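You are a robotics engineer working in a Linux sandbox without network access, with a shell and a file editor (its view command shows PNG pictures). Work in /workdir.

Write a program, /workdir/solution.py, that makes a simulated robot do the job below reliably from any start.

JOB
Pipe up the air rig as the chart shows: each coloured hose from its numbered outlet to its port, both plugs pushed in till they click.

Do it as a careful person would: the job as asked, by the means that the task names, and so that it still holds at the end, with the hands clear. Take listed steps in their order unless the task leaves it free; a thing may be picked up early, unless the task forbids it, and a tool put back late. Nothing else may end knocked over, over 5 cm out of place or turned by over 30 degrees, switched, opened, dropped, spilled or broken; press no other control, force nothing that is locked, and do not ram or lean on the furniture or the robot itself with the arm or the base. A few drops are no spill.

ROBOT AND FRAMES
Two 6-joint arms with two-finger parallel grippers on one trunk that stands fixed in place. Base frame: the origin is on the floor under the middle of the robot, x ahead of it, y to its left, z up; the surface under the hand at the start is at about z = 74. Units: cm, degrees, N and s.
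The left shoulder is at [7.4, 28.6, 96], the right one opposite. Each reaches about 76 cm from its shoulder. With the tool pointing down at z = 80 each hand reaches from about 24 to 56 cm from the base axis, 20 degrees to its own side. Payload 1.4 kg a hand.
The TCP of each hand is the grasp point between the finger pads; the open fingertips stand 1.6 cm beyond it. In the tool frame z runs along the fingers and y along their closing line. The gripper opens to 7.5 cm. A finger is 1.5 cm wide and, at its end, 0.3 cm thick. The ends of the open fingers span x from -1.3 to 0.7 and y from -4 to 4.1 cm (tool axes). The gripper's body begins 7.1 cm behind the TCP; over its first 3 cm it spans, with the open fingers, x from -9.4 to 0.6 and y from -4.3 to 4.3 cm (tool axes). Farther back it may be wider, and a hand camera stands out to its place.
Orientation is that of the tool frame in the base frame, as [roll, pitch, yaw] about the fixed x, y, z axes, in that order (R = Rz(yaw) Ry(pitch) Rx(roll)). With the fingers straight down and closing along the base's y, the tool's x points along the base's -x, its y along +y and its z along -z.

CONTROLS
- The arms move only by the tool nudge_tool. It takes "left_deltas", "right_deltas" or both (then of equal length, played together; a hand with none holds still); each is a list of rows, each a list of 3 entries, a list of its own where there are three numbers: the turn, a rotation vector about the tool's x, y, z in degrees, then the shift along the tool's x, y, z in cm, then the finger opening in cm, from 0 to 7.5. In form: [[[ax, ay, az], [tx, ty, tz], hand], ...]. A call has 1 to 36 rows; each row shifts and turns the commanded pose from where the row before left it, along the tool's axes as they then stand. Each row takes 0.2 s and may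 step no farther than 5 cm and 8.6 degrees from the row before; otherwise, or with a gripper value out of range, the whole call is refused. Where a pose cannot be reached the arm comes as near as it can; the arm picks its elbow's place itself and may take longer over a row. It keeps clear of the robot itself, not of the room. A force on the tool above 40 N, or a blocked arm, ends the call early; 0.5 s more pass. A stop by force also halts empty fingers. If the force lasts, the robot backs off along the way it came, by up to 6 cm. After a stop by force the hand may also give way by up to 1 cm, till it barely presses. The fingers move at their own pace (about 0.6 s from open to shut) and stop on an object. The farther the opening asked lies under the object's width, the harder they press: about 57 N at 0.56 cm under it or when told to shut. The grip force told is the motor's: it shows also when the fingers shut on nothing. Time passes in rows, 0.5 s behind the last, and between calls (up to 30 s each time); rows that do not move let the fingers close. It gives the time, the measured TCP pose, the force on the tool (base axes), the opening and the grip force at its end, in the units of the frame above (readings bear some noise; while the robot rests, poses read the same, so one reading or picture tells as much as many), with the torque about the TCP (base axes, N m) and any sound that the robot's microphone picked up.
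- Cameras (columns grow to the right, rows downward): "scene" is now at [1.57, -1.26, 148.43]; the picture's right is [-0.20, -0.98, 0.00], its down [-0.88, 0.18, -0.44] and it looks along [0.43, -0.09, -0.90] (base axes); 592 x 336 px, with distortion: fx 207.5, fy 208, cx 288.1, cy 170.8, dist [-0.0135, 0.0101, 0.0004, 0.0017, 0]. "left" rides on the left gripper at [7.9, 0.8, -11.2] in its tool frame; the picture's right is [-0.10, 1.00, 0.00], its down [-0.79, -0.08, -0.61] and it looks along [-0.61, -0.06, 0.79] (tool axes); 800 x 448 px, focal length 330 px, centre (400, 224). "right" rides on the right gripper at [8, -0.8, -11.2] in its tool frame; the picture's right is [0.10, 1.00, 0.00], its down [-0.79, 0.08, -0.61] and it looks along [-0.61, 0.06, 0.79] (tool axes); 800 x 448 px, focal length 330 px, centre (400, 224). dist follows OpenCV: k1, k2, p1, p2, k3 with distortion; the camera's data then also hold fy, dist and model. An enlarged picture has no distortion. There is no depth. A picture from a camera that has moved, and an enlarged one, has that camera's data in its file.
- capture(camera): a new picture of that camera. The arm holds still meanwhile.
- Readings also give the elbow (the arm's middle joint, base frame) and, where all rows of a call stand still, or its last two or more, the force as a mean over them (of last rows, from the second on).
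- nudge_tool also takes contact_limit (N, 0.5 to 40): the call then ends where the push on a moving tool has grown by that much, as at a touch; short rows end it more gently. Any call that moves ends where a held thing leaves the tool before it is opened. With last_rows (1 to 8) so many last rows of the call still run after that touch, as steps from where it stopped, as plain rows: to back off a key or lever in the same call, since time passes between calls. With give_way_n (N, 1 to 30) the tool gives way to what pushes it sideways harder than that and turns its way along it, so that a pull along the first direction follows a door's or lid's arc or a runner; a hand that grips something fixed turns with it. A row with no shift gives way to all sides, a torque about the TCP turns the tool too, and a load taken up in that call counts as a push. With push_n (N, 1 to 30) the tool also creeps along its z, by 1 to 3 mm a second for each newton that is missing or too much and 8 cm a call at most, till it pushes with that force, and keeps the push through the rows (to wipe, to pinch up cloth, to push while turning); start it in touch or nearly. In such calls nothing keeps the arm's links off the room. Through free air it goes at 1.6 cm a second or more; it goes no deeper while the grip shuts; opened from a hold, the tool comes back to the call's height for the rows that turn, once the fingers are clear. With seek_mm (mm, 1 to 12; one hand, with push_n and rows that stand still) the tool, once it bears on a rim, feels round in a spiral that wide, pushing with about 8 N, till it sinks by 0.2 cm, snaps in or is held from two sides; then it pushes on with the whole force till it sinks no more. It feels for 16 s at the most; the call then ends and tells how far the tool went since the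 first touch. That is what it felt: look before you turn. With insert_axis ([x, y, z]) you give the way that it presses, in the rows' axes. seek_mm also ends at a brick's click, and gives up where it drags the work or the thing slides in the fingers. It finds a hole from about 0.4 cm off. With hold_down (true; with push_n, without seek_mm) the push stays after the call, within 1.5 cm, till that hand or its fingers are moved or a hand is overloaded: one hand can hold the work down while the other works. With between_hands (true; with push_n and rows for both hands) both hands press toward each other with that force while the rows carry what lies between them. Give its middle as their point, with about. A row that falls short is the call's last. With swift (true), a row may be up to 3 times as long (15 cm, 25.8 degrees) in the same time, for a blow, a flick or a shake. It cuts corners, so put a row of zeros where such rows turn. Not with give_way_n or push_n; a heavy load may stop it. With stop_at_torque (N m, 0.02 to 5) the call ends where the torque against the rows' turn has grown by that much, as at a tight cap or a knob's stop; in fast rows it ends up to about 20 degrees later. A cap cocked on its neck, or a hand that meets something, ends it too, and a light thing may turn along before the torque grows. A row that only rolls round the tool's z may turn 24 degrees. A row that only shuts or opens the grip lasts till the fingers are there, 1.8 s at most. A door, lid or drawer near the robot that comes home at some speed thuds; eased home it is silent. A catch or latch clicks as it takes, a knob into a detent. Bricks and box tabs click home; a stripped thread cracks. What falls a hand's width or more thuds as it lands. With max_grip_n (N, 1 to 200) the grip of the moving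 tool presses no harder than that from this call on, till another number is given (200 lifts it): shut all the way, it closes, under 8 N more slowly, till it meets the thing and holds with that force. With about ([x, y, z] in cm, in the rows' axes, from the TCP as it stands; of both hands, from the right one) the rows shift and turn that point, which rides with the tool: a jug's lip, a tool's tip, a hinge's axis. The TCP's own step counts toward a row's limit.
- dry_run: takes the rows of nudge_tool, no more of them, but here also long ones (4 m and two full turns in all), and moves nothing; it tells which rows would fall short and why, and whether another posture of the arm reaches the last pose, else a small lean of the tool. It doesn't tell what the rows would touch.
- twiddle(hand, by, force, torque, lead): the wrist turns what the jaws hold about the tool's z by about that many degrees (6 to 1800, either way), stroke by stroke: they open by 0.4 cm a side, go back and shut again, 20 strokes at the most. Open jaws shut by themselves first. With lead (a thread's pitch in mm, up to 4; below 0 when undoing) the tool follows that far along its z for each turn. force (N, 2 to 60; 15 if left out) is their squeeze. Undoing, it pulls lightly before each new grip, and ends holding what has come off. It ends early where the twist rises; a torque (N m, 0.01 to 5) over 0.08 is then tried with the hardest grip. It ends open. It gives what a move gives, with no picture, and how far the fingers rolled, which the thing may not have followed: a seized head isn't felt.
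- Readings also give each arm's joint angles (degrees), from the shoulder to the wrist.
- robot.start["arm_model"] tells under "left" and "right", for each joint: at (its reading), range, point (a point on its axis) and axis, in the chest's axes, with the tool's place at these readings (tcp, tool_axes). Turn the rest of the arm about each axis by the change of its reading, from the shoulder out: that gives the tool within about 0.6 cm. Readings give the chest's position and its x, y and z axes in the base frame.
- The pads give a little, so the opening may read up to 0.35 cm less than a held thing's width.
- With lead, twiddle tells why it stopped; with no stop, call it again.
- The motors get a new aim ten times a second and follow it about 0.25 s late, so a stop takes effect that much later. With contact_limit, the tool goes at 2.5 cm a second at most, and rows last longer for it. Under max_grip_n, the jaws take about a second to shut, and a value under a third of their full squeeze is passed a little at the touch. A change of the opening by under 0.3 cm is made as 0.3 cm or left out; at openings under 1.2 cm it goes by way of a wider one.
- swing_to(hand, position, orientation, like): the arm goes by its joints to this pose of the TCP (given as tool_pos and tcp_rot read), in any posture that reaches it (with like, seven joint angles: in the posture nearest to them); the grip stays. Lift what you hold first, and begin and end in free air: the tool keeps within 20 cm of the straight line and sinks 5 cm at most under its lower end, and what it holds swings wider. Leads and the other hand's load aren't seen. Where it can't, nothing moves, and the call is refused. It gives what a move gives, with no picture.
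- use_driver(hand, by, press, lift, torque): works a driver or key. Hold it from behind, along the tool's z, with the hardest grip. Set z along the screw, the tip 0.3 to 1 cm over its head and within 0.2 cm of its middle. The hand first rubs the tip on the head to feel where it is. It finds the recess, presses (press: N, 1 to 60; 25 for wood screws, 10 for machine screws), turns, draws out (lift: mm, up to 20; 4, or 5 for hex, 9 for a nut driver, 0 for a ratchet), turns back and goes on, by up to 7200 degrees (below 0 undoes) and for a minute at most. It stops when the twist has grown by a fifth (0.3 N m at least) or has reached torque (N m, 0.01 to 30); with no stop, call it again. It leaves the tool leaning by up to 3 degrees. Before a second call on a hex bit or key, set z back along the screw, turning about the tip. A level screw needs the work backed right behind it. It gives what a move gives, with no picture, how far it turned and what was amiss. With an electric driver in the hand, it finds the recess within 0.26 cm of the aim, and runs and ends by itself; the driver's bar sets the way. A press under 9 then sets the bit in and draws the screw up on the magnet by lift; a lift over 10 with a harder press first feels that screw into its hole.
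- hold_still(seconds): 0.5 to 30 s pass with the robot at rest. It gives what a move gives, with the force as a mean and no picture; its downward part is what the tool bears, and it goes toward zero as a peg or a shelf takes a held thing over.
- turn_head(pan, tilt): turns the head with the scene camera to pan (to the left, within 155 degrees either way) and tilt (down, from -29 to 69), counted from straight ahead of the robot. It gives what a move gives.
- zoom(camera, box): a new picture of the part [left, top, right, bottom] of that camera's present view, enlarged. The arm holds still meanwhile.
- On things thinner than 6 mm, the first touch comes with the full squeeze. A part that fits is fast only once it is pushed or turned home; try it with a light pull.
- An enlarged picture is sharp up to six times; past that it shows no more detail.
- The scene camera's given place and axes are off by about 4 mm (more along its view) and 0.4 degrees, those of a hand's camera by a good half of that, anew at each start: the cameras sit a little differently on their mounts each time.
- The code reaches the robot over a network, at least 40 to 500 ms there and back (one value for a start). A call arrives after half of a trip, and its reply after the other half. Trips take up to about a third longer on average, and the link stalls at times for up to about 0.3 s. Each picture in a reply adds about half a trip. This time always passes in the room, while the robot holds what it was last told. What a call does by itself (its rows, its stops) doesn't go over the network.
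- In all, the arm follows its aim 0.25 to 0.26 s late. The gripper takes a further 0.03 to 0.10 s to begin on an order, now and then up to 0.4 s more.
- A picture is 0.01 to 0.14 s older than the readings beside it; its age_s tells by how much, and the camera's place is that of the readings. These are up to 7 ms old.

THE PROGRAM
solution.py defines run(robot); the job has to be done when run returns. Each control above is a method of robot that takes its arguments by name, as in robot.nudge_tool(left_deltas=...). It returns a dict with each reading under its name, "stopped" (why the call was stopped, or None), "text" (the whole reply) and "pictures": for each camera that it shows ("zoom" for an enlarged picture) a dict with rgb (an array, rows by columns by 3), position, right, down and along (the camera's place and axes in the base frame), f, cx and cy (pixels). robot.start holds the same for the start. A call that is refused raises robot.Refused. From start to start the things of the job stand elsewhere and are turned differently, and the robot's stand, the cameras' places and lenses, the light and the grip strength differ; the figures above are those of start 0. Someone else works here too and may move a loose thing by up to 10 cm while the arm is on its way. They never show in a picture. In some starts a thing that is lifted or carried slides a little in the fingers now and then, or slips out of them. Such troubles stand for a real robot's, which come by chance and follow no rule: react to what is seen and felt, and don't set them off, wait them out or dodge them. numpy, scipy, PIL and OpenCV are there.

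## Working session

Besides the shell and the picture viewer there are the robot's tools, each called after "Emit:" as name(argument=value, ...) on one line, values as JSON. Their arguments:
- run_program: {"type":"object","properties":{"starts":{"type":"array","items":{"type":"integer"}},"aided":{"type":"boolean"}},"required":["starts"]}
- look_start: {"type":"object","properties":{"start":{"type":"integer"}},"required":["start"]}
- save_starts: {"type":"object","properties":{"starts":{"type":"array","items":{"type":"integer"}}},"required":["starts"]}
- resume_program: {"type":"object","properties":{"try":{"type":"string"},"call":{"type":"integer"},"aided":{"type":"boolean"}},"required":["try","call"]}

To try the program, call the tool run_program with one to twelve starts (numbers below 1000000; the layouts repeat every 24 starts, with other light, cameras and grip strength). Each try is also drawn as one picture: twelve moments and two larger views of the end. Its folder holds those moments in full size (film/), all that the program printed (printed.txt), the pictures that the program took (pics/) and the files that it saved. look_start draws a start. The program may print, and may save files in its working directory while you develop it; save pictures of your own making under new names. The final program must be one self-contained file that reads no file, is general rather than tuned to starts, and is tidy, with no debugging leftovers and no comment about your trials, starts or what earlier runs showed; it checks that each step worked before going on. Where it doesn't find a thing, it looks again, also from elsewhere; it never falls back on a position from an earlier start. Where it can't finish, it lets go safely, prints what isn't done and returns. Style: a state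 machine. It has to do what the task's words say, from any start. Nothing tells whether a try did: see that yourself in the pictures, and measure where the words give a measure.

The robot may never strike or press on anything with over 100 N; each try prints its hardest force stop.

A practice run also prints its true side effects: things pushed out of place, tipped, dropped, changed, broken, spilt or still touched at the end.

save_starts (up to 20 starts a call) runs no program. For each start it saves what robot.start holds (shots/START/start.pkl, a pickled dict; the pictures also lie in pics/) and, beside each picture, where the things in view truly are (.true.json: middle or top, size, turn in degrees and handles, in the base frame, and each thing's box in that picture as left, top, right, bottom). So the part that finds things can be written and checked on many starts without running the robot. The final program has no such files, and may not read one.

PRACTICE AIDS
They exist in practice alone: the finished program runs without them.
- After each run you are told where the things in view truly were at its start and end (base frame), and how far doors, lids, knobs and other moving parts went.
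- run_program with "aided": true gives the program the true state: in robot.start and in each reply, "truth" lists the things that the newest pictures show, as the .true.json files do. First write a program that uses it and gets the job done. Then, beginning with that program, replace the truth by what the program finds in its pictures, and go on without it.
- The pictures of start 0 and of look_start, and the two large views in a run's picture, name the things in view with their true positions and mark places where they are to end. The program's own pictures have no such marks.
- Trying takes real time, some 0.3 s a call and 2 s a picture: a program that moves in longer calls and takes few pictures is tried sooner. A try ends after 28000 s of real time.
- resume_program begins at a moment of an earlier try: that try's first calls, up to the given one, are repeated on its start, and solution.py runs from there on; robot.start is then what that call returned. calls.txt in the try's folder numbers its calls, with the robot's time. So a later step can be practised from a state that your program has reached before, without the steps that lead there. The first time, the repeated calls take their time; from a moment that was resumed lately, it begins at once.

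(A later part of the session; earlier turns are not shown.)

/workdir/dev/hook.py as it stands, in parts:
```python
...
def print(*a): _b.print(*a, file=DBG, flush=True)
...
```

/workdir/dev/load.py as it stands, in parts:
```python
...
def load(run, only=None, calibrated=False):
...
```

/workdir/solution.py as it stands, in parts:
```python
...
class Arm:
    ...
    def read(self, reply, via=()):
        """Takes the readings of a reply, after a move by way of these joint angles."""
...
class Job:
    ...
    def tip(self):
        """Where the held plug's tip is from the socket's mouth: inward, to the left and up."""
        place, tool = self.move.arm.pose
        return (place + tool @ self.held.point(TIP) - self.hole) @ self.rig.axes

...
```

```bash
cd /workdir; cat src/10_core.py src/60_plan.py
```

```text
"""Pipes up the air rig as its chart shows.

Both arms are calibrated on the rig's sockets with their hand cameras. Then the robot looks over the bench,
makes one move with one plug or hose, and looks again, until every socket has the plug that the chart gives it.

Units are cm, degrees and N; places are in the base frame unless said otherwise.
"""
import itertools
from collections import Counter, namedtuple

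import cv2
import numpy as np
from scipy.optimize import linear_sum_assignment
from scipy.spatial.transform import Rotation

TABLE = 74.0
BENCH_TINT = np.array([1.05, 1.02, 0.93])
UP = np.array([0.0, 0.0, 1.0])
SIDES = {"left": 1, "right": -1}


class Trouble(Exception):
    """A step did not work; the state machine decides how to go on."""


# ---------------------------------------------------------------- geometry

def turn(vector):
    """The rotation matrix of a rotation vector in degrees."""
    return cv2.Rodrigues(np.radians(np.asarray(vector, float)))[0]


def turn_vector(matrix):
    return Rotation.from_matrix(matrix).as_rotvec(degrees=True)


def unit(vector):
    return vector / (np.linalg.norm(vector, axis=-1, keepdims=True) + 1e-12)


def wrap(angle):
    return (angle + 180.0) % 360.0 - 180.0


def level(heading):
    """The level unit vector with this heading."""
    return np.array([np.cos(np.radians(heading)), np.sin(np.radians(heading)), 0.0])


def heading_of(vector):
    return np.degrees(np.arctan2(vector[1], vector[0]))


def frame(heading, pitch=0.0):
    """Axes whose x has this heading and rises by this pitch."""
    return turn([0, 0, heading]) @ turn([0, -pitch, 0])


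def hand_axes(heading, tilt):
    """Tool axes with the fingers down, leaning forward by tilt, and the camera behind."""
    return frame(heading, tilt) @ np.diag([-1.0, 1.0, -1.0])


def poses_between(start, end, step, angle):
    """Evenly spaced poses after start, up to and with end."""
    swing = turn_vector(start[1].T @ end[1])
    shift = end[0] - start[0]
    count = max(1, int(np.ceil(max(np.linalg.norm(shift) / step, np.linalg.norm(swing) / angle))))
    return [(start[0] + shift * k / count, start[1] @ turn(swing * k / count)) for k in range(1, count + 1)]


class Chain:
    """The kinematics of one arm."""
    JOINTS = [0, 1, 3, 4, 5, 6]

    def __init__(self, start, side):
        model = start["arm_model"][side]
        chest = np.array(start["chest position"], float)
        self.side = side
        self.at = np.array(model["at"], float)[self.JOINTS]
        self.range = np.array(model["range"], float)[self.JOINTS]
        self.axes = unit(np.array(model["axis"], float)[self.JOINTS])
        self.points = np.array(model["point"], float)[self.JOINTS] + chest
        self.tcp = np.array(model["tcp"], float) + chest
        self.tool = Rotation.from_matrix(np.array(model["tool_axes"], float).T).as_matrix()

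    def links(self, q):
        """The tool's place and axes, and every joint's axis and a point on it."""
        rotation, shift = np.eye(3), np.zeros(3)
        axes, points = np.empty((6, 3)), np.empty((6, 3))
        for j in range(6):
            axes[j], points[j] = rotation @ self.axes[j], rotation @ self.points[j] + shift
            rotation = rotation @ turn(self.axes[j] * (q[j] - self.at[j]))
            shift = points[j] - rotation @ self.points[j]
        return rotation @ self.tcp + shift, rotation @ self.tool, axes, points

    def pose(self, q):
        return self.links(q)[:2]

    def solve(self, pose, seed=None, margin=0.0):
        """The joint angles of a pose, or None where the arm does not reach it."""
        if seed is None:
            swing = -SIDES[self.side] * heading_of(pose[0] - self.points[0])
            seed = [swing, 45, 90, 40, 90, swing]
        q = np.array(seed, float)
        for _ in range(25):
            place, rotation, axes, points = self.links(q)
            error = np.r_[pose[0] - place, 20 * np.radians(turn_vector(pose[1] @ rotation.T))]
            if np.abs(error).max() < 1e-3:
                inside = (q >= self.range[:, 0] + margin) & (q <= self.range[:, 1] - margin)
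                return q if inside.all() else None
            jacobian = np.vstack([np.cross(axes, place - points).T, 20 * axes.T])
            change = np.linalg.solve(jacobian.T @ jacobian + 1e-3 * np.eye(6), jacobian.T @ error)
            q += np.degrees(change) * min(1.0, 0.35 / np.abs(change).max())
        return None


# ---------------------------------------------------------------- arms

class Arm:
    """One arm: its calibration, its last command, and moves that allow for joint friction."""
    STIFFNESS = np.array([80.0, 80.0, 70.0, 10.0, 10.0, 10.0])  # N m per radian
    BACKLASH = np.array([0.16, 0.0, 0.0, 0.0, 0.17, 0.0])  # either way, in the joints that bear no weight

    def __init__(self, robot, side):
        self.robot, self.side = robot, side
        self.chain = Chain(robot.start, side)
        self.offset = np.zeros(6)  # true joint angles less read ones
        self.mount = np.zeros(6)  # true camera turn and shift against the given ones
        self.base = np.zeros(3)  # true place of the whole arm against the given one
        self.q = np.array(robot.start[side + "_joint angles"], float)[Chain.JOINTS]
        self.opening = 7.5
        self.gains = np.ones(3)  # take the colour cast out of its pictures
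        self.other = None
        self.adrift = False  # whether a stop has moved the commanded pose
        self.read(robot.start)
        self.aim = self.read_pose

    def read(self, reply, via=()):
        """Takes the readings of a reply, after a move by way of these joint angles."""
        self.reply = reply
        place, angles = reply[self.side + "_tool_pos"], reply[self.side + "_tcp_rot"]
        self.read_pose = np.array(place, float), Rotation.from_euler("xyz", angles, degrees=True).as_matrix()
        rough = np.array(reply[self.side + "_joint angles"], float)[Chain.JOINTS]
        fine = self.chain.solve(self.read_pose, rough, margin=-5)
        for motors in [*via, rough if fine is None or np.abs(fine - rough).max() > 0.5 else fine]:
            self.q = np.clip(self.q, motors - self.BACKLASH, motors + self.BACKLASH)
        self.width = reply[self.side + "_width"]
        self.force = np.array(reply[self.side + "_wrist_force"], float)

    def links(self, q):
        """The tool's true place and axes, and the joints' axes and places, at these joint readings."""
        place, tool, axes, points = self.chain.links(q + self.offset)
        return place + self.base, tool, axes, points + self.base

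    @property
    def pose(self):
        return self.links(self.q)[:2]

    def reaches(self, pose, elbow=30.0):
        """Whether the arm takes this pose with room to spare in every joint and its elbow bent."""
        q = self.chain.solve((pose[0] - self.base, pose[1]), margin=6.0)
        return q is not None and q[2] > elbow

    def joints_for(self, pose):
        """The joint readings at which the tool truly has this pose."""
        for seed in (self.q + self.offset, None):
            q = self.chain.solve((pose[0] - self.base, pose[1]), seed)
            if q is not None:
                return q - self.offset
        raise Trouble("a pose is out of reach")

    def strain(self, q, point, force):
        """How far the commands must lead the joints for a point of the tool to push with a force."""
        place, tool, axes, points = self.links(q)
        return np.degrees(np.cross(axes, (place + tool @ point - points) / 100) @ force / self.STIFFNESS)

    def anchor(self):
        """After a stop of either arm, which shifts the commands of both, commands the pose where this one stands."""
        if self.adrift:
            self.aim = self.read_pose
            keys = "_tool_pos", "_tcp_rot", "_joint angles"
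            place, angles, joints = (list(self.reply[self.side + key]) for key in keys)
            try:
                self.read(self.robot.swing_to(hand=self.side, position=place, orientation=angles, like=joints))
            except self.robot.Refused:
                return
            self.adrift = bool(self.reply["stopped"])

    def play(self, commands, opening=None, still=2, via=(), **options):
        """Runs through joint commands; gives the reason of a stop, or None."""
        self.anchor()
        if opening is not None:
            self.opening = opening
        steps, last = [], self.aim
        for q in commands:
            steps += poses_between(last, self.chain.pose(q), 4.9, 8.5)
            last = steps[-1]
        steps += [last] * still
        for first in range(0, len(steps), 36):
            rows = []
            for place, axes in steps[first:first + 36]:
                rows.append([turn_vector(self.aim[1].T @ axes).tolist(),
                             (self.aim[1].T @ (place - self.aim[0])).tolist(), float(self.opening)])
                self.aim = place, axes
            self.read(self.robot.nudge_tool(**{self.side + "_deltas": rows}, **options), via)
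            self.adrift = "out of reach" in self.reply["text"]
            if self.reply["stopped"]:
                self.aim = self.read_pose
                self.adrift = self.other.adrift = True
                return self.reply["stopped"]
        return None

    @property
    def command(self):
        """The joint angles that the motors were last told."""
        q = self.chain.solve(self.aim, self.q, -10)
        return self.q if q is None else q

    def lag(self, q):
        """How far friction and play keep each joint behind a moving command; the shoulder's grows with its load."""
        span = np.linalg.norm((self.chain.pose(q)[0] - self.chain.points[0])[:2])
        return np.array([0.38, 0.027 * span, 0.8, 0.85, 0.7, 0.5]) + self.BACKLASH

    def move(self, *poses, opening=None, step=3.5):
        """Goes through the poses, along straight lines where the joints allow it."""
        path = [self.q]
        for pose in poses:
            first, last, start = path[-1], self.joints_for(pose), self.links(path[-1])[:2]
            count = len(poses_between(start, pose, step, 2 * step))
            for share in np.arange(1, count + 1) / count:
                blend = first + share * (last - first) + self.offset
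                place = start[0] + share * (pose[0] - start[0]) - self.base
                straight = self.chain.solve((place, self.chain.pose(blend)[1]), blend)
                path.append((blend if straight is None else straight) - self.offset)
        commands = [q + 0.85 * self.lag(q) * np.clip((q - before) / 0.2, -1, 1) for before, q in zip(path, path[1:])]
        stopped = self.play(commands, opening, via=path[1:-1])
        if stopped:
            raise Trouble("a move was stopped: " + stopped)

    def settle(self, pose, point=np.zeros(3), within=0.08, tries=5):
        """Creeps on until a point of the tool is where the pose puts it, or the hand bears on something."""
        for attempt in range(tries + 1):
            place, axes = self.pose
            error = np.linalg.norm(place + axes @ point - pose[0] - pose[1] @ point)
            there = error < within and np.linalg.norm(turn_vector(axes.T @ pose[1])) < 0.8
            if there or attempt == tries or self.force[2] > 11:
                return error
            command, way, lag = self.command, self.joints_for(pose) - self.q, self.lag(self.q)
            lead = np.maximum((command - self.q) * np.sign(way), 0.8 * lag)
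            moving = np.abs(way) > [0.04, 0.04, 0.05, 0.1, 0.1, 0.2]
            goal = np.where(moving, self.q + 0.9 * way + np.sign(way) * np.minimum(lead, 2.2 * lag), command)
            stopped = self.play([(command + goal) / 2, goal], still=3)
            if stopped:
                raise Trouble("a move was stopped: " + stopped)

    def stroke(self, start, end, last_push=0.0):
        """Goes to one pose and from there in a slow run to another. Every joint is kept moving
        all through the run, so that friction leaves the same error each time."""
        goal = self.joints_for(end)
        way = goal - self.joints_for(start)
        sign = np.where(way < 0, -1.0, 1.0)
        way, lead = sign * np.maximum(np.abs(way), 0.6), sign * self.lag(goal)
        run = [goal + lead - share * way for share in np.linspace(1, 0, 7)]
        push = [run[-1] + last_push / 2, run[-1] + last_push]
        stopped = self.play([goal - way - lead] * 4 + run + push, via=[goal - way])
        if stopped:
            raise Trouble("a move was stopped: " + stopped)

    def look(self, box=None):
        """A picture from this hand's camera, enlarged if a box is given."""
        if box is None:
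            return View(self, self.robot.capture(camera=self.side)["pictures"][self.side])
        return View(self, self.robot.zoom(camera=self.side, box=[int(round(b)) for b in box])["pictures"]["zoom"])


class View:
    """A picture from a hand camera, placed by the arm's present calibration."""

    def __init__(self, arm, picture):
        self.arm, self.q, self.opening = arm, arm.q.copy(), arm.width
        self.rgb = np.ascontiguousarray(picture["rgb"], np.uint8)
        self.smooth = self.labels = self.rig_labels = None
        self.f, self.centre = float(picture["f"]), np.array([picture["cx"], picture["cy"]], float) - 0.5
        place, axes = arm.read_pose
        given = Rotation.from_matrix(np.array([picture[k] for k in ("right", "down", "along")], float).T)
        self.given = axes.T @ (np.array(picture["position"], float) - place), axes.T @ given.as_matrix()
        self.slack = np.zeros(6)  # this picture's own share of the joint errors
        self.place_camera()

    def place_camera(self):
        self.tool = self.arm.links(self.q + self.slack)[:2]
        self.position = self.tool[0] + self.tool[1] @ (self.given[0] + self.given[1] @ self.arm.mount[3:])
        self.axes = self.tool[1] @ self.given[1] @ turn(self.arm.mount[:3])

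    @property
    def colours(self):
        """The picture from 0 to 1, without its colour cast and with less grain."""
        if self.smooth is None:
            self.smooth = cv2.GaussianBlur(np.float32(self.rgb * self.arm.gains / 255), (0, 0), 0.6)
        return self.smooth

    def sample(self, pixels, picture=None):
        """The picture's values at a two-dimensional array of pixels."""
        picture = self.colours if picture is None else picture
        return cv2.remap(picture, np.float32(pixels), None, cv2.INTER_LINEAR, borderMode=cv2.BORDER_REPLICATE)

    def balance(self):
        """Sets the camera's gains by the bench top, which fills the near half of this picture."""
        bench = np.median(self.rgb[:170, 100:700].reshape(-1, 3), axis=0)
        self.arm.gains = BENCH_TINT * bench.mean() / bench
        self.smooth = None

    def slopes(self, points):
        """How the pixels of points change with the arm's offsets, mount and base, and with the points."""
        local = (points - self.position) @ self.axes
        by_local = np.zeros((len(points), 2, 3))
< truncated lines 318-369 >
...pose on a plug that is in a socket."""
    return grip_pose(rig.socket(name) - SEATED * rig.axes[:, 0], rig.place[2], PLUG_TILTS[0], Rig.HEIGHT - TABLE - 0.5)


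def arms_for(rig, name):
    """The arms that reach a socket, the nearer one first."""
    arms = sorted(rig.arms.values(), key=lambda arm: np.linalg.norm(arm.chain.points[0] - rig.socket(name)))
    return [arm for arm in arms if arm.reaches(socket_pose(rig, name))] or arms[:1]


class Setbacks:
    """What has not worked so far."""

    def __init__(self):
        self.places = []  # of grasps that failed or are used up
        self.drags = Counter()  # how often each hose has been dragged since a plug of it went in
        self.snagged = set()  # hoses that have held their plug back

    def at(self, place):
        return sum(np.linalg.norm((place - other)[:2]) < 1.2 for other in self.places)


class Planner:
    """Chooses the next move so that no plugged hose comes to lie over a loose plug."""

    def __init__(self, rig, bench, chart, filled, setbacks):
        self.rig, self.bench, self.chart, self.setbacks = rig, bench, chart, setbacks
        self.arms = list(rig.arms.values())
        self.across = {plug: rig.local(plug.place)[1] for plug in bench.plugs}
        self.open = {colour: [name for name in names if name not in filled] for colour, names in chart.items()}
        self.open = {colour: names for colour, names in self.open.items() if names}
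        self.in_way = {colour: self.blockers(colour) for colour in self.open}
        self.hooks = {pair for pair in itertools.permutations(self.open, 2) if self.would_hook(*pair)}

    def next_move(self):
        """Frees a snagged hose first; else goes on in the best order, else in any, else tugs at any bit of hose."""
        bench = self.bench
        snagged = [plug for plug in bench.plugs if plug.colour in self.setbacks.snagged]
        colours = dict.fromkeys(order[0] for order in sorted(itertools.permutations(self.open), key=self.effort))
        return (first_of(self.haul(plug, bench.stretches(plug), least) for least in (0.2, -0.2) for plug in snagged)
                or first_of(map(self.work_on, colours))
                or first_of(map(self.connect, self.open))
                or first_of(self.haul(plug, bench.any_stretches(plug), least)
                            for least in (0.2, -0.2, -0.6) for plug in bench.plugs))

    def work_on(self, colour):
        blockers = self.in_way[colour]
        return self.lay_aside(blockers) if blockers else self.bring_forward(colour) or self.connect(colour)

    def plugs_of(self, colour):
        return [plug for plug in self.bench.plugs if plug.colour == colour]

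    def band(self, colours):
        """From where to where across the bench these hoses are still to lie."""
        offsets = [Rig.SOCKETS[name] for colour in colours for name in self.open[colour]]
        return min(offsets) - BAND, max(offsets) + BAND

    def blockers(self, colour):
        """The other loose plugs where this hose is to lie, and those beside the rig whose hoses lead there."""
        low, high = self.band([colour])
        depth, across = self.bench.local[..., 0], self.bench.local[..., 1]
        there = (across > low) & (across < high) & (depth < -1) & (depth > -14)

        def blocks(plug):
            if self.in_front(plug):
                return low + 0.5 < self.across[plug] < high - 0.5
            return self.bench.hose(plug.colour)[there].sum() > 20
        return [plug for plug in self.bench.plugs if plug.colour != colour and blocks(plug)]

    def in_front(self, plug):
        return self.rig.local(plug.place)[0] < 0

    def would_hook(self, colour, other):
        """Whether the way to a hose's sockets leads over another that lies on it, so that the two would link."""
        if not (self.plugs_of(colour) and self.plugs_of(other)):
            return False
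        toward = np.mean(self.band([colour])) - self.middle(colour)
        return toward * (self.middle(other) - self.middle(colour)) > 0 and self.bench.covers(other, colour)

    def middle(self, colour):
        """How far to the left the loose plugs of a hose lie."""
        return np.mean([self.across[plug] for plug in self.plugs_of(colour)])

    def way_aside(self, colour):
        """The side (1 for left) and the distance of the edge beyond which a hose is in no other's way."""
        low, high = self.band([other for other in self.open if other != colour])
        return (1, high) if self.middle(colour) > (low + high) / 2 else (-1, -low)

    def effort(self, order):
        """Ranks an order of the hoses: one that is begun comes first, none link, and little has to be laid aside."""
        blockers = {plug for k, colour in enumerate(order) for plug in self.in_way[colour] if plug.colour in order[k:]}
        total = 40.0 * len(self.hooks.intersection(itertools.combinations(order, 2)))
        for plug in blockers:
            side, edge = self.way_aside(plug.colour)
            total += 5 + edge - side * self.across[plug]
        return len(self.open[order[0]]), round(total), [-self.band([colour])[0] for colour in order]

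    def lay_aside(self, blockers):
        """Moves a hose that is in the way outward, and those beyond it as far as need be, the outermost plug first."""
        for colour in dict.fromkeys(plug.colour for plug in blockers):
            side, edge = self.way_aside(colour)
            inner = min(side * self.across[plug] for plug in self.plugs_of(colour))
            plugs = [plug for plug in self.bench.plugs if side * self.across[plug] >= inner
                     and (plug.colour == colour or self.in_front(plug) and self.way_aside(plug.colour)[0] == side)]
            goals, goal = [], edge + 0.5
            for plug in sorted(plugs, key=lambda plug: side * self.across[plug]):
                if side * self.across[plug] < goal - 1.5 or not self.in_front(plug):
                    goals.append((plug, side * max(goal, side * self.across[plug])))
                goal = max(goal, side * self.across[plug]) + SPACING
            move = first_of(self.lay_beyond(plug, goal, side) for plug, goal in reversed(goals))
            if move:
                return move
        return None

    def bring_forward(self, colour):
        """Lays the plugs of a loose hose in front of the rig, so that none is dragged round its corner later."""
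        behind = [plug for plug in self.plugs_of(colour) if len(self.open[colour]) == 2 and not self.in_front(plug)]
        return first_of(self.lay_beyond(plug, self.across[plug], np.sign(self.across[plug]))
                        for plug in sorted(behind, key=lambda plug: (plug.score == 0, -abs(self.across[plug]))))

    def lay_beyond(self, plug, across, side):
        """A move that lays a plug in front of the rig, so far to the left or beyond that on one side."""
        wish, allowed = self.rig.point([-8, across, 0]), side * (self.bench.local[..., 1] - across) > -0.5
        return first_of(self.shift(plug, self.arms, wish, allowed, tactic) for tactic in TACTICS)

    def awkwardness(self, plug, name):
        """Ranks the ways to begin a hose: the plug left behind should stay well to its own side of the socket."""
        others = [self.across[other] for other in self.plugs_of(plug.colour) if other is not plug]
        gap = (Rig.SOCKETS[name] - others[0]) * np.sign(self.across[plug] - others[0]) if others else 0.0
        return (abs(gap - 12) if gap > 5.5 else 60 - gap) + 0.2 * np.linalg.norm(plug.place - self.rig.socket(name))

    def connect(self, colour):
        """The next move of a hose toward its sockets."""
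        pairs = itertools.product(self.plugs_of(colour), self.open[colour])
        pairs = sorted(pairs, key=lambda pair: self.awkwardness(*pair))
        pairs = [pair for k, pair in enumerate(pairs) if all(pair[0] is not plug for plug, _ in pairs[:k])]
        return first_of(self.advance(plug, name, tactic) for tactic in TACTICS for plug, name in pairs)

    def advance(self, plug, name, tactic):
        """A move that takes a plug to its socket, or else to where it can be taken for that."""
        middle = (plug.place + self.rig.socket(name)) / 2
        arms = sorted(arms_for(self.rig, name), key=lambda arm: np.linalg.norm(arm.chain.points[0] - middle))
        apart = np.linalg.norm(self.bench.POINTS - plug.place, axis=2)
        if tactic.by_hose:
            return self.shift(plug, arms, plug.point(-9), apart > 5, tactic)
        grasps = self.plug_grasps(plug, set(tactic.swings) & {0}, PLUG_TILTS, tactic.clearance)
        for arm, grasp in itertools.product(arms, grasps):
            if can_take(arm, self.rig, *grasp[:3]):
                return Move(arm, plug, grasp, name, None)
        return self.shift(plug, arms, plug.place, apart > 2, tactic)

    def plug_grasps(self, plug, swings, tilts, least):
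        """Grasps of a plug's sleeve with at least so much clearance, for these turns and tilts of the hand."""
        if plug.score > 0 and self.setbacks.at(plug.place) < 2:
            room = self.bench.room(plug, self.bench.hose_at(plug))
            for swing in swings:
                if straddle_plug(self.bench, room, plug, plug.heading + swing)[2] > least:
                    yield from (Grasp(plug.place, plug.heading + swing, tilt, False) for tilt in tilts)

    def hose_grasps(self, stretches, least):
        """Grasps of these bits of a hose with at least so much clearance."""
        for place, heading in stretches:
            room = self.bench.room(passed=self.bench.near(place - 2 * level(heading), place + 2 * level(heading), 0.55))
            for swing in STRAIGHT:
                clearance = straddle(self.bench, room, place, heading + swing, HOSE_RADIUS + 0.15)[2]
                if clearance > least and not self.setbacks.at(place):
                    yield Grasp(place, heading + swing, 15.0, True)

    def anchors(self, colour):
        return [self.rig.socket(name) for name in self.chart[colour] if name not in self.open[colour]]

    def haul(self, plug, stretches, least, pull=15.0):
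        """A long, straight drag of a hose, which draws its plug out of where it is caught."""
        bench, depth = self.bench, self.bench.local[..., 0]
        free = (bench.room(plug, bench.hose(plug.colour)) > 1.0) & (depth < -7) & (depth > NEAR_EDGE)
        for grasp, arm in itertools.product(self.hose_grasps(stretches, least), self.arms):
            if not can_take(arm, self.rig, *grasp[:3]):
                continue
            places, near = bench.POINTS[::6, ::6][free[::6, ::6]], np.linalg.norm(grasp.place - plug.place)
            for anchor in self.anchors(plug.colour):
                places = places[np.linalg.norm(places - anchor, axis=1) < 0.8 * (HOSE_LENGTH - near)]
            gains = np.linalg.norm(places - plug.place, axis=1) - near
            costs = np.abs(gains - pull) + 0.5 * np.linalg.norm(places - grasp.place, axis=1)
            for k, swing in itertools.product(np.argsort(costs), (0, -35, 35, -70, 70)):
                if gains[k] > 5 and can_take(arm, self.rig, places[k], grasp.heading + swing, grasp.tilt):
                    return Move(arm, plug, grasp, None, (places[k], grasp.heading + swing))
        return None

    def shift(self, plug, takers, wish, allowed, tactic):
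        """A move that lays a plug near a wished place, where one of these arms can take it to plug it in."""
        stretches = self.bench.stretches(plug)
        if tactic.by_hose and plug.score == 0 and self.rig.local(plug.place)[0] < NEAR_EDGE:
            return self.haul(plug, stretches, tactic.clearance, 25.0)  # it hangs over the edge
        if tactic.by_hose and self.setbacks.drags[plug.colour] % 3 == 2:
            return self.haul(plug, stretches, tactic.clearance)
        grasps = (self.hose_grasps(stretches, tactic.clearance) if tactic.by_hose
                  else self.plug_grasps(plug, tactic.swings, SHIFT_TILTS, tactic.clearance))
        room = self.bench.room(plug, self.bench.hose_at(plug) | (self.bench.trace(plug.colour, plug.point(-TAIL)) < 20))
        spots = self.spots(plug, room, takers, wish, allowed, 4.0 if tactic.by_hose else 2.0)
        arms = sorted(self.arms, key=lambda arm: np.linalg.norm(arm.chain.points[0] - plug.place))
        for grasp in grasps:
            lying = plug.heading if tactic.by_hose or tactic.swings is STRAIGHT else grasp.heading
            for arm in (arm for arm in arms if can_take(arm, self.rig, *grasp[:3])):
                spots, untried = itertools.tee(spots)
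                for place, heading in itertools.islice(untried, 400):
                    swing = heading - lying
                    spot = place + frame(swing) @ (grasp.place - plug.place), grasp.heading + swing
                    if self.rig.local(spot[0])[0] > NEAR_EDGE and can_take(arm, self.rig, *spot, grasp.tilt):
                        return Move(arm, plug, grasp, None, spot)
        return None

    def spots(self, plug, room, takers, wish, allowed, slack):
        """Free places and headings, the best first, where one of these arms could take a plug that is a bit off."""
        bench = self.bench
        allowed = allowed & (room > 1.2) & (bench.local[..., 0] < -4 - slack)
        anchors = self.anchors(plug.colour)
        for anchor in anchors:
            allowed = allowed & bench.near(anchor, anchor, SPAN)
        for other in self.plugs_of(plug.colour):
            if other is not plug:
                allowed = allowed & ~bench.near(other.place, other.point(-6), SPACING - 1)
        places = bench.POINTS[::4, ::4][allowed[::4, ::4]]
        reach = np.min([np.linalg.norm((places - arm.chain.points[0])[:, :2], axis=1) for arm in takers], axis=0)
        places = places[reach < 62 - slack]
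        options = []
        for heading in range(-90, 91, 15):
            sides = np.min([room[bench.cells(places + along * level(heading))] for along in (-1.3, 0.3)], axis=0)
            ends = np.min([room[bench.cells(places + along * level(heading))] for along in (-3, 2.8)], axis=0)
            cost = np.linalg.norm((places - wish)[:, :2], axis=1)
            cost += abs(wrap(heading - plug.heading)) / 15 + abs(heading) / 20
            for anchor in anchors:
                chord = heading_of((places - anchor + 4 * self.rig.axes[:, 0]).T)
                cost += np.abs(heading - chord + np.sign(chord) * SPRING) / 3
            cost += 8 * np.maximum(3.3 - sides, 0) + 4 * np.maximum(2.0 - ends, 0)
            options += [(cost[k], k, heading) for k in np.flatnonzero((sides > 2.0) & (ends > 0.6))]
        for _, k, heading in sorted(options)[:2500]:
            for arm in takers:
                farther = places[k] + slack * unit((places[k] - arm.chain.points[0]) * [1, 1, 0])
                if all(can_take(arm, self.rig, farther, heading + swing, PLUG_TILTS[0]) for swing in (-12, 12)):
                    yield places[k], heading
                    break
```

```bash
cd /workdir; sed -n 315,346p src/10_core.py; sed -n 1,26p src/60_plan.py; ls runs | tail -15; cat runs/039_start24175/printed.txt; cat dev/b.sh dev/r.sh; wc -l dev/hook.py
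```

```text
        """How the pixels of points change with the arm's offsets, mount and base, and with the points."""
        local = (points - self.position) @ self.axes
        by_local = np.zeros((len(points), 2, 3))
        by_local[:, 0, 0] = by_local[:, 1, 1] = self.f / local[:, 2]
        by_local[:, :, 2] = -self.f * local[:, :2] / local[:, 2:] ** 2
        by_point = by_local @ self.axes.T
        _, _, axes, pivots = self.arm.links(self.q)
        axes, pivots = np.vstack([axes, self.axes.T]), np.vstack([pivots, [self.position] * 3])
        swings = np.cross(axes, points[:, None] - pivots) * np.pi / 180
        shifts = np.broadcast_to(np.vstack([self.axes.T, np.eye(3)]), (len(points), 6, 3))
        return -np.einsum("nij,nkj->nik", by_point, np.hstack([swings, shifts])).reshape(-1, 15), by_point

    def depth(self, points):
        return (points - self.position) @ self.axes[:, 2]

    def project(self, points):
        local = (points - self.position) @ self.axes
        return self.f * local[..., :2] / np.maximum(local[..., 2:], 0.5) + self.centre

    def rays(self, pixels):
        flat = (np.asarray(pixels, float) - self.centre) / self.f
        return np.concatenate([flat, np.ones_like(flat[..., :1])], axis=-1) @ self.axes.T

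    def on_level(self, pixels, height):
        """Where the rays of pixels meet a level plane."""
        rays = self.rays(pixels)
        return self.position + rays * (height - self.position[2]) / np.minimum(rays[..., 2:], -1e-3)

    def holds(self, pixels, border=0):
        size = np.array(self.rgb.shape[1::-1])
        return ((pixels >= border) & (pixels <= size - 1 - border)).all(axis=-1)



# ---------------------------------------------------------------- planning

BAND = 3.2  # a plug this near to the side of a socket would end under that socket's hose
SPACING = 5.5  # between plugs that are laid aside
SPAN = 28.0  # a plug may lie this far from the socket of its hose's other end
SPRING = 55.0  # and left to itself, it points so many degrees forward of the line from there
STRAIGHT, ASKEW = (0, 180), (-25, 25, -45, 45)  # turns of the hand against a plug

Tactic = namedtuple("Tactic", "by_hose clearance swings")
TACTICS = (Tactic(False, 0.3, STRAIGHT), Tactic(False, -0.3, STRAIGHT), Tactic(True, 0.2, STRAIGHT),
           Tactic(False, 0.0, ASKEW), Tactic(False, -1.0, STRAIGHT), Tactic(True, -0.2, STRAIGHT))
Grasp = namedtuple("Grasp", "place heading tilt by_hose")
Move = namedtuple("Move", "arm plug grasp socket spot")  # into a socket, or to a place and heading on the bench


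def first_of(moves):
    return next(filter(None, moves), None)


def socket_pose(rig, name):
    """The hand's pose on a plug that is in a socket."""
    return grip_pose(rig.socket(name) - SEATED * rig.axes[:, 0], rig.place[2], PLUG_TILTS[0], Rig.HEIGHT - TABLE - 0.5)


038_start127
038_start134
038_start138
039_start24000
039_start24025
039_start24050
039_start24075
039_start24100
039_start24125
039_start24150
039_start24175
039_start24200
039_start24225
039_start24250
039_start24275
The blue plug is home in 1
The blue plug is home in LID DOWN
The red plug is home in 2
The red plug is home in LID UP
The black plug is home in 4
The black plug is home in CLAMP SHUT
The yellow plug is home in 3
The yellow plug is home in SWING OVER
The green plug is home in SWING HOME
Trouble: a pose is out of reach
Not done: no plug is home in 5
cd /workdir && cat src/*.py dev/hook.py > solution.py && python -m py_compile solution.py && rm -rf __pycache__
cd /workdir && echo "$1 $2" > dev/resume.txt && cat src/*.py dev/hook.py dev/resume.py | sed "s#open('/workdir/dev/resume.txt').read()#'$1 $2'#" > solution.py && grep "^#$2 " runs/$1/dbg.txt
104 dev/hook.py
```

```bash
cd /workdir; cat dev/hook.py; wc -l runs/039_start24175/calls.txt; head -c 1500 runs/039_start24175/calls.txt
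```

```text
# ---- dev hook
import pickle, time as _time, builtins as _b, traceback as _tb
np.set_printoptions(precision=2, suppress=True, linewidth=200)
LOG = []; DBG = open('dbg.txt', 'w'); BRIEF = []
def print(*a): _b.print(*a, file=DBG, flush=True)
class _Robot:
    def __init__(s, robot):
        s._r = robot; s.start = robot.start; s.Refused = robot.Refused; s.n = 0; s.truth = {}; s.t = 0
    def __getattr__(s, name):
        f = getattr(s._r, name)
        def g(**k):
            try: r = f(**k)
            except s.Refused as e: print('  REFUSED', name, str(e)[:200]); raise
            s.n += 1; s.t = r.get('t', s.t)
            if r.get('truth') is not None: s.truth = r['truth']
            odd = [l for l in r['text'].split('\n') if ('heard' in l and 'snap' not in l) or 'short' in l]
            if odd or (r.get('stopped') and 'blocked' not in r['stopped']): print('  TEXT', s.n, TAG[0], name, str(odd)[:200], (r.get('stopped') or '')[:110])
            return r
        return g
_look = Arm.look
def look(s, box=None):
    v = _look(s, box); j = JOB[0]
    LOG.append(dict(n=s.robot.n, side=s.side, box=box, reply={k: x for k, x in s.reply.items() if k not in ('pictures', 'truth', 'text', 'arm_model')},
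                    truth=s.robot.truth, offset=s.offset.copy(), mount=s.mount.copy(), base=s.base.copy(), gains=s.gains.copy(), q=s.q.copy(), tag=TAG[0], rig=j.rig.place, held=j.held and (j.held.colour, j.held.place, j.held.axes), socket=j.move and j.move.socket, filled=dict(j.filled), qs={k: a.q.copy() for k, a in j.arms.items()}, k=len(MAPS), failures=list(j.setbacks.places), clicked=set(j.clicked)))
    if TAG[0] == 'survey': VIEWS.append(v); del VIEWS[:-8]
    return v
Arm.look = look
TAG = ['']; VIEWS = []; Job.MOST_ROUNDS = 34
PAL=np.array([(0,100,255),(255,0,0),(255,220,0),(0,0,0),(0,170,0),(220,220,200),(255,0,255),(120,120,120)],np.uint8)
def draw_bench(b,move=None,k=2):
    im=cv2.resize(PAL[b.map],None,fx=k,fy=k,interpolation=cv2.INTER_NEAREST)
    P=lambda p:tuple(int((i+.5)*k) for i in b.cells(p)[::-1])
    m=cv2.resize(np.uint8(b.fixed),None,fx=k,fy=k,interpolation=cv2.INTER_NEAREST)>0; im[m]=im[m]*0.8
    for p in b.plugs: cv2.arrowedLine(im,P(p.point(-2)),P(p.point(3)),[int(c) for c in PAL[COLOURS.index(p.colour)]] if p.score else (255,128,0),6,tipLength=.3)
    for n in Rig.SOCKETS: cv2.circle(im,P(b.rig.socket(n)),3,(0,255,255),-1)
    if move:
        cv2.circle(im,P(move.grasp.place),10,(200,0,200),2)
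        cv2.line(im,P(move.grasp.place),P(b.rig.socket(move.socket) if move.socket else move.spot[0]),(200,0,200),1)
        if move.spot: cv2.arrowedLine(im,P(move.spot[0]),P(move.spot[0]+3*level(move.spot[1])),(200,0,200),3)
    return im
MAPS = []
def _wrap(name):
    f = getattr(Job, name)
    def g(s):
        TAG[0] = name; t0 = _time.process_time()
        if name in ('put_back', 'withdraw', 'retake', 'recover'): print('  >', name, s.robot.n); BRIEF.append('T' if name == 'retake' else name[0].upper())
        r = f(s)
        if name == 'find_rig': print('rig', s.rig.place, len(s.rig.fingertips), [a.mount for a in s.arms.values()])
        if name == 'read_chart': print('chart', s.robot.n, s.chart)
        if name == 'survey' and VIEWS:
            odd = [(n, plug_shown(VIEWS[-8:], s.rig, n, c)) for c, ns in s.chart.items() for n in ns]
            odd = [o for o in odd if o[1] != (o[0] in s.clicked)]
            if odd: print('  SHOWN', odd)
        if name == 'check': BRIEF.append('+' if r.__name__ != 'withdraw' and r != s.withdraw else '?')
        if name == 'lay': BRIEF.append('h' if s.move.grasp.by_hose else 'l')
        if name == 'choose':
            m = s.move; G = m and m.grasp
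            print('#%d call %d t %.0f n=%d cpu %.1f' % (len(MAPS), s.robot.n, s.robot.t, sum(p.score > 0 for p in s.bench.plugs), _time.process_time() - t0), m and '%s %s %s h%.0f t%.0f %s -> %s' % (m.arm.side, m.plug.colour + (' r%.1f p%.0f' % (m.plug.rise, m.plug.pitch)) * int(m.plug.rise > 0.15), G.place[:2], G.heading, G.tilt, 'HOSE' * G.by_hose, m.socket or (m.spot[0][:2], round(m.spot[1]))))
            MAPS.append(0); cv2.imwrite('map%02d.png' % (len(MAPS) - 1), draw_bench(s.bench, m)[::-1, ::-1, ::-1])
        if name == 'align' and s.hole is not None:
            print('  held', s.held.place, 'pitch %.1f score %.2f' % (np.degrees(np.arcsin((hand_axes(0, s.move.grasp.tilt) @ s.held.axes)[2, 0])), s.held.score), 'hole', (s.hole - s.rig.socket(s.move.socket))[1:], 'tip', s.tip())
        return r
    setattr(Job, name, g)
for _n in ('find_rig', 'read_chart', 'survey', 'choose', 'take_plug', 'take_hose', 'draw_back', 'draw_clear', 'lay', 'put_back', 'let_go', 'carry', 'align', 'push', 'seat', 'check', 'withdraw', 'retake', 'recover', 'finish'): _wrap(_n)
JOB = []; PLAYS = []
_play = Arm.play
def play(s, commands, opening=None, still=2, via=(), **k):
    q0 = s.q.copy(); r = _play(s, commands, opening, still, via, **k); j = JOB[0]
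    PLAYS.append(dict(n=s.robot.n, side=s.side, tag=TAG[0], k=len(MAPS), q0=q0, cmd=commands[-1] if len(commands) else None, q=s.q.copy(), stop=r, offset=s.offset, base=s.base, mount=s.mount,
        reply={k: x for k, x in s.reply.items() if k.startswith(s.side)}, snap='snap' in s.reply['text'], held=j.held and (j.held.place, j.held.axes), hole=j.hole))
    return r
Arm.play = play
_settle = Arm.settle
def settle(s, pose, point=np.zeros(3), within=0.08, tries=5):
    e = _settle(s, pose, point, within, tries)
    if tries == 2 and TAG[0] != 'lay': print('  settled %.2f' % e, s.pose[0] + s.pose[1] @ point - pose[0] - pose[1] @ point)
    return e
Arm.settle = settle
_press, _shove = Job.press, Job.shove
def press(s, force, rows, still=3):
    r = _press(s, force, rows, still); a = s.move.arm; PLAYS[-1]['force'] = force
    if force > 2: _b.print('    F', force, s.tip(), a.force, 'STOP' * bool(a.reply['stopped']), 'SNAP' * r, file=DBG, end='' if force > 5 else '\n')
    return r
def shove(s, force, rows):
    r = _shove(s, force, rows); print('    ->', s.tip()); return r
Job.press, Job.shove = press, shove
_stroke = Job.stroke
def stroke(s, depth, force=0.0):
    m = _stroke(s, depth, force); PLAYS[-1]['force'] = force
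    if force: print('    poke', s.tries, s.tip(), 'lead', s.lead); BRIEF.append('.' * (s.tries > 0))
    return m
Job.stroke = stroke
_init = Job.__init__
def _i(s, r): _init(s, r); JOB.append(s)
Job.__init__ = _i
_run = run
def run(robot):
    r = _Robot(robot)
    try: _run(r)
    except Exception: print(_tb.format_exc()); _b.print('CRASH', _tb.format_exc()[-300:])
    finally:
        pickle.dump(dict(start={k: x for k, x in robot.start.items() if k != 'pictures'}, log=LOG, plays=PLAYS), open('log.pkl', 'wb'))
        _b.print('calls', r.n, 't', r.t, 'cpu', round(_time.process_time(), 1), ''.join(BRIEF), len(JOB[0].clicked)); DBG.close()
694 runs/039_start24175/calls.txt
1 2.4 s nudge_tool
2 4.0 s nudge_tool
3 6.2 s nudge_tool
4 6.3 s capture
5 8.5 s nudge_tool
6 8.6 s capture
7 10.8 s nudge_tool
8 10.9 s capture
9 13.1 s nudge_tool
10 13.2 s capture
11 15.9 s nudge_tool
12 16.0 s capture
13 18.9 s nudge_tool
14 19.0 s capture
15 21.1 s nudge_tool
16 21.1 s capture
17 24.8 s nudge_tool
18 27.2 s nudge_tool
19 27.3 s capture
20 29.8 s nudge_tool
21 29.8 s capture
22 32.1 s nudge_tool
23 32.1 s capture
24 34.6 s nudge_tool
25 34.7 s capture
26 37.3 s nudge_tool
27 37.4 s capture
28 40.3 s nudge_tool
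29 40.4 s capture
30 42.5 s nudge_tool
31 42.5 s capture
32 45.6 s nudge_tool
33 45.7 s capture
34 50.8 s nudge_tool
35 54.0 s nudge_tool
36 54.1 s capture
37 57.2 s nudge_tool
38 57.3 s capture
39 59.6 s nudge_tool
40 59.7 s capture
41 62.2 s nudge_tool
42 62.3 s capture
43 64.6 s nudge_tool
44 64.7 s capture
45 67.8 s nudge_tool
46 67.9 s capture
47 71.0 s nudge_tool
48 74.7 s nudge_tool
49 74.7 s capture
50 77.9 s nudge_tool
51 77.9 s capture
52 80.2 s nudge_tool
53 80.3 s capture
54 85.8 s nudge_tool
55 86.6 s swing_to
56 89.6 s nudge_tool
57 89.7 s capture
58 91.3 s nudge_tool
59 92.9 s nudge_tool
60 94.5 s nudge_tool
61 96.0 s nudge_tool
62 97.6 s nudge_tool
63 99.2 s nudge_tool
64 101.2 s nudge_tool
65 103.3 s nudge_tool
66 105.7 s nudge_tool
67 107.5 s nudge_tool
68 109.1 s nudge_tool
69 110.9 s nudge_tool
70 114.9 s nudge_tool
71 115.0 s capture
72 117.2 s nudge_tool
73 117.3 s capture
74 119.8 s nudge_tool
75 119.9 s capture
76 122.0 s nud
```

```bash
cd /workdir; cp -r src src_ok039; cp solution.py solution_039.py; cd dev; PYTHONPATH=. python - <<'E'
s=open('hook.py').read()
s=s.replace("""        r = f(s)
        if name == 'find_rig'""","""        try: r = f(s)
        except Trouble as e:
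            print('  TB', [(fr.name, fr.lineno) for fr in _tb.extract_tb(e.__traceback__) if fr.name not in ('g',)], s.busy and s.busy.q); raise
        if name == 'find_rig'""")
s=s.replace("""_b.print('    F', force, s.tip(), a.force,""","""_b.print('    F', force, s.tip(), a.force, 'el %.0f' % a.q[2],""")
open('hook.py','w').write(s)
E
cd ..; sh dev/b.sh; python - <<'E'
import pickle
s=pickle.load(open('shots/0/start.pkl','rb'))
print(s['arm_model']['right']['range'])
E
```

```text
[[-148.0, 173.0], [-88.0, 118.0], [0.0, 0.0], [2.0, 175.0], [-88.0, 88.0], [2.0, 178.0], [-118.0, 118.0]]
```

Emit:
run_program(starts=[24175,8119])

```text
start 24175: the program ran to its end; ended at 1137 s after 652 calls; force stops 0; side effects: none; picture: runs/040_start24175/film.png
truly, at the start (base frame, cm): blue air hose middle [32.7, 7.9, 74.3]; blue hose plug middle [42.9, 14.7, 74.6], turned -72.0 degrees; blue hose plug middle [44.2, 7.4, 74.6], turned -73.0 degrees; red air hose middle [34.1, -1.1, 74.3]; red hose plug middle [44.7, 1.3, 74.6], turned -99.0 degrees; red hose plug middle [46.2, -4.4, 74.6], turned -93.0 degrees; yellow air hose middle [38.0, 46.1, 74.3]; yellow hose plug middle [50.9, 50.6, 74.6], turned -86.0 degrees; yellow hose plug middle [51.3, 43.4, 74.6], turned -86.0 degrees; black air hose middle [35.9, 19.6, 74.3]; black hose plug middle [45.3, 27.0, 74.6], turned -69.0 degrees; black hose plug middle [47.9, 20.2, 74.6], turned -69.0 degrees; green air hose middle [53.8, -13.2, 74.4]; green hose plug middle [67.2, -10.6, 74.6], turned -128.0 degrees; green hose plug middle [62.8, -16.3, 74.6], turned -128.0 degrees
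truly, at the end (base frame, cm): blue air hose middle [41.9, 27.0, 75.9]; blue hose plug middle [52.4, 23.2, 77.6], turned -90.0 degrees; blue hose plug middle [52.4, 28.8, 77.6], turned -90.0 degrees; red air hose middle [42.9, 26.6, 76.2]; red hose plug middle [52.4, 19.4, 77.6], turned -90.0 degrees; red hose plug middle [52.4, 33.8, 77.6], turned -90.0 degrees; yellow air hose middle [42.2, 5.3, 76.1]; yellow hose plug middle [52.4, -4.8, 77.6], turned -90.0 degrees; yellow hose plug middle [52.4, 15.6, 77.6], turned -90.0 degrees; black air hose middle [42.3, 6.7, 75.8]; black hose plug middle [52.4, 1.8, 77.6], turned -90.0 degrees; black hose plug middle [52.4, 11.8, 77.6], turned -90.0 degrees; green air hose middle [42.6, -1.6, 76.3]; green hose plug middle [52.4, -9.8, 77.6], turned -90.0 degrees; green hose plug middle [52.4, 8.0, 77.6], turned -90.0 degrees
calls 652 t 1136.9 cpu 44.4 llll++++++++h++ 10

start 8119: the program ran to its end; ended at 1214 s after 652 calls; force stops 0; side effects: none; picture: runs/040_start8119/film.png
truly, at the start (base frame, cm): blue air hose middle [32.7, 7.9, 74.3]; blue hose plug middle [42.9, 14.7, 74.6], turned -72.0 degrees; blue hose plug middle [44.2, 7.4, 74.6], turned -73.0 degrees; red air hose middle [34.1, -1.1, 74.3]; red hose plug middle [44.7, 1.3, 74.6], turned -99.0 degrees; red hose plug middle [46.2, -4.4, 74.6], turned -93.0 degrees; yellow air hose middle [38.0, 46.1, 74.3]; yellow hose plug middle [50.9, 50.6, 74.6], turned -86.0 degrees; yellow hose plug middle [51.3, 43.4, 74.6], turned -86.0 degrees; black air hose middle [35.9, 19.6, 74.3]; black hose plug middle [45.3, 27.0, 74.6], turned -69.0 degrees; black hose plug middle [47.9, 20.2, 74.6], turned -69.0 degrees; green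 air hose middle [53.8, -13.2, 74.4]; green hose plug middle [67.2, -10.6, 74.6], turned -128.0 degrees; green hose plug middle [62.8, -16.3, 74.6], turned -128.0 degrees; air chart middle [75.8, 23.5, 87.3], turned -96.0 degrees
truly, at the end (base frame, cm): blue air hose middle [41.9, 27.1, 76.0]; blue hose plug middle [52.4, 23.2, 77.6], turned -90.0 degrees; blue hose plug middle [52.4, 28.8, 77.6], turned -90.0 degrees; red air hose middle [42.9, 26.6, 76.2]; red hose plug middle [52.4, 19.4, 77.6], turned -90.0 degrees; red hose plug middle [52.4, 33.8, 77.6], turned -90.0 degrees; yellow air hose middle [42.2, 5.3, 76.1]; yellow hose plug middle [52.4, -4.8, 77.6], turned -90.0 degrees; yellow hose plug middle [52.4, 15.6, 77.6], turned -90.0 degrees; black air hose middle [42.3, 6.7, 75.8]; black hose plug middle [52.4, 1.8, 77.6], turned -90.0 degrees; black hose plug middle [52.4, 11.8, 77.6], turned -90.0 degrees; green air hose middle [42.6, -1.6, 76.2]; green hose plug middle [52.4, -9.8, 77.6], turned -90.0 degrees; green hose plug middle [52.4, 8.0, 77.6], turned -90.0 degrees
calls 652 t 1213.7 cpu 42.1 llll++++++++h++ 10
```

```bash
cd /workdir; for s in 24175 8119; do tail -42 runs/040_start$s/dbg.txt | cut -c1-220; echo; done
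```

```text
    -> [ 1.33 -0.17  0.07]
    F 12 [1.77 0.18 0.27] [-15.1   2.2   1.1] el 81      -> [1.6  0.28 0.12]
The black plug is home in CLAMP SHUT
#10 call 444 t 774 n=3 cpu 0.0 left yellow [44.87 47.67] h7 t30  -> 3
  settled 0.35 [-0.22 -0.15  0.23]
  held [-0.53  0.01  1.55] pitch 0.1 score 0.50 hole [ 0.09 -0.02] tip [-1.72 -0.   -0.25]
    poke 0 [0.35 0.06 0.13] lead [-0.08  0.26]
    F 12 [1.21 0.03 0.29] [-15.2   1.6   1.4] el 105      -> [0.94 0.11 0.12]
    F 21 [ 1.58 -0.    0.21] [-0.6 -0.7  0.8] el 103 STOP SNAP    -> [1.47 0.02 0.12]
    -> [ 1.42 -0.1   0.09]
    F 12 [1.8  0.08 0.28] [-23.6   3.5   2.2] el 102      -> [1.53 0.17 0.11]
The yellow plug is home in 3
#11 call 490 t 854 n=2 cpu 0.0 left yellow [40.91 43.99] h62 t30  -> SWING OVER
  settled 0.31 [0.08 0.11 0.28]
  held [-0.26  0.01  1.35] pitch 0.2 score 0.53 hole [0.03 0.18] tip [-2.01  0.17 -0.49]
    poke 0 [0.39 0.1  0.13] lead [-0.18  0.35]
    F 12 [1.21 0.2  0.29] [-6.7 -3.  -0.1] el 58      -> [1.06 0.26 0.16]
    F 21 [2.07 0.4  0.33] [-34.4  13.7   0.9] el 55  SNAP    -> [1.67 0.32 0.14]
    -> [ 1.3  -0.13  0.09]
    F 12 [1.78 0.22 0.2 ] [-20.8   8.1   1.5] el 53      -> [1.61 0.27 0.14]
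The yellow plug is home in SWING OVER
#12 call 532 t 931 n=1 cpu 0.4 right green [ 45.62 -12.52] h46 t15 HOSE -> (array([ 28.19, -22.69]), 68)
  settled 0.30 [0.18 0.09 0.22]
#13 call 563 t 980 n=2 cpu 0.0 right green [ 48.81 -18.03] h-34 t30  -> SWING HOME
  settled 0.18 [0.1  0.01 0.16]
  held [-0.25  0.03  1.24] pitch -0.3 score 0.37 hole [ 0.03 -0.06] tip [-2.11 -0.02 -0.04]
    poke 0 [0.26 0.01 0.17] lead [0.02 0.2 ]
    F 12 [1.   0.07 0.3 ] [-8.1 -0.5  1.1] el 93      -> [ 0.75 -0.05  0.14]
    F 21 [1.82 0.04 0.44] [-28.5  -5.4   0.9] el 92  SNAP    -> [ 1.36 -0.19  0.17]
    -> [1.21 0.11 0.15]
    F 12 [1.6  0.05 0.26] [-24.3  -5.9   2.9] el 91      -> [ 1.32 -0.09  0.15]
The green plug is home in SWING HOME
#14 call 606 t 1056 n=1 cpu 0.0 right green [ 48.09 -21.58] h-40 t30  -> 5
  settled 0.19 [ 0.07 -0.01  0.17]
  held [-0.38 -0.    1.3 ] pitch -0.7 score 0.37 hole [0.11 0.17] tip [-1.97 -0.46 -0.5 ]
    poke 0 [ 0.27 -0.11  0.2 ] lead [0.33 0.41]
    F 12 [ 1.1  -0.11  0.39] [ 2.9 13.8 -1.6] el 40      -> [ 0.93 -0.28  0.19]
    F 21 [ 1.98 -0.24  0.32] [-32.3 -12.7   0. ] el 35  SNAP    -> [ 1.54 -0.34  0.2 ]
    -> [1.15 0.1  0.15]
    F 12 [ 1.32 -0.    0.22] [-4.6 -4.1 -0.1] el 34 STOP     -> [ 1.28 -0.04  0.16]
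The green plug is home in 5
All hoses are plugged in.

    -> [ 1.1  -0.17  0.16]
    F 12 [1.54 0.17 0.33] [-14.4   2.1   1.8] el 81      -> [1.38 0.25 0.22]
The black plug is home in CLAMP SHUT
#10 call 446 t 829 n=3 cpu 0.0 left yellow [44.91 47.77] h7 t30  -> 3
  settled 0.29 [0.08 0.1  0.26]
  held [-0.22  0.    1.21] pitch -0.6 score 0.51 hole [ 0.03 -0.  ] tip [-2.18 -0.09 -0.18]
    poke 0 [0.16 0.06 0.21] lead [0.05 0.3 ]
    F 12 [1.01 0.   0.37] [-15.5   2.7   0.7] el 105      -> [0.74 0.1  0.17]
    F 21 [1.82 0.12 0.57] [-30.6   4.8   1.2] el 104  SNAP    -> [1.34 0.23 0.22]
    -> [ 1.21 -0.16  0.2 ]
    F 12 [1.56 0.08 0.37] [-22.5   4.    1.4] el 102      -> [1.31 0.16 0.19]
The yellow plug is home in 3
#11 call 490 t 913 n=2 cpu 0.0 left yellow [41.22 43.74] h60 t30  -> SWING OVER
  settled 0.36 [0.19 0.11 0.28]
  held [-0.07  0.02  1.09] pitch -0.6 score 0.50 hole [-0.01  0.17] tip [-2.38  0.19 -0.28]
    poke 0 [0.23 0.08 0.2 ] lead [-0.16  0.26]
    F 12 [1.07 0.19 0.35] [-3.8 -5.6  1.6] el 58      -> [0.92 0.21 0.22]
    F 21 [1.88 0.35 0.42] [-32.8  12.6   0.8] el 56  SNAP    -> [1.48 0.29 0.22]
    -> [ 1.15 -0.19  0.16]
    F 12 [1.63 0.2  0.32] [-11.6   0.5   1.5] el 54      -> [1.48 0.24 0.23]
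The yellow plug is home in SWING OVER
#12 call 533 t 996 n=1 cpu 0.4 right green [ 45.56 -12.55] h47 t15 HOSE -> (array([ 27.91, -18.64]), 55)
  settled 0.22 [0.07 0.02 0.2 ]
#13 call 564 t 1048 n=2 cpu 0.0 right green [ 49.04 -17.24] h-39 t30  -> SWING HOME
  settled 0.19 [0.07 0.02 0.17]
  held [-0.44 -0.01  1.39] pitch 0.1 score 0.39 hole [-0.02 -0.06] tip [-1.88 -0.12 -0.09]
    poke 0 [ 0.32 -0.01  0.16] lead [0.11 0.23]
    F 12 [1.15 0.03 0.3 ] [-13.8  -1.8   1.6] el 94      -> [ 0.88 -0.11  0.14]
    F 21 [1.96 0.03 0.4 ] [-31.2  -5.7   0.6] el 92  SNAP    -> [ 1.49 -0.18  0.15]
    -> [1.35 0.12 0.12]
    F 12 [1.75 0.06 0.23] [-24.5  -6.2   2.7] el 90      -> [ 1.46 -0.08  0.12]
The green plug is home in SWING HOME
#14 call 606 t 1127 n=1 cpu 0.0 right green [ 47.69 -21.03] h-40 t30  -> 5
  settled 0.21 [0.13 0.04 0.16]
  held [-0.42 -0.01  1.38] pitch -0.5 score 0.37 hole [0.08 0.16] tip [-1.89 -0.35 -0.4 ]
    poke 0 [ 0.31 -0.05  0.11] lead [0.24 0.29]
    F 12 [ 1.13 -0.07  0.3 ] [ 3.7 14.4 -0.1] el 40      -> [ 0.95 -0.24  0.14]
    F 21 [ 1.98 -0.21  0.26] [-24.7  -6.1   1.2] el 37  SNAP    -> [ 1.53 -0.28  0.16]
    -> [1.15 0.14 0.12]
    F 12 [1.36 0.04 0.16] [-5.1 -4.8 -0.9] el 34 STOP     -> [ 1.31 -0.01  0.1 ]
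The green plug is home in 5
All hoses are plugged in.
```

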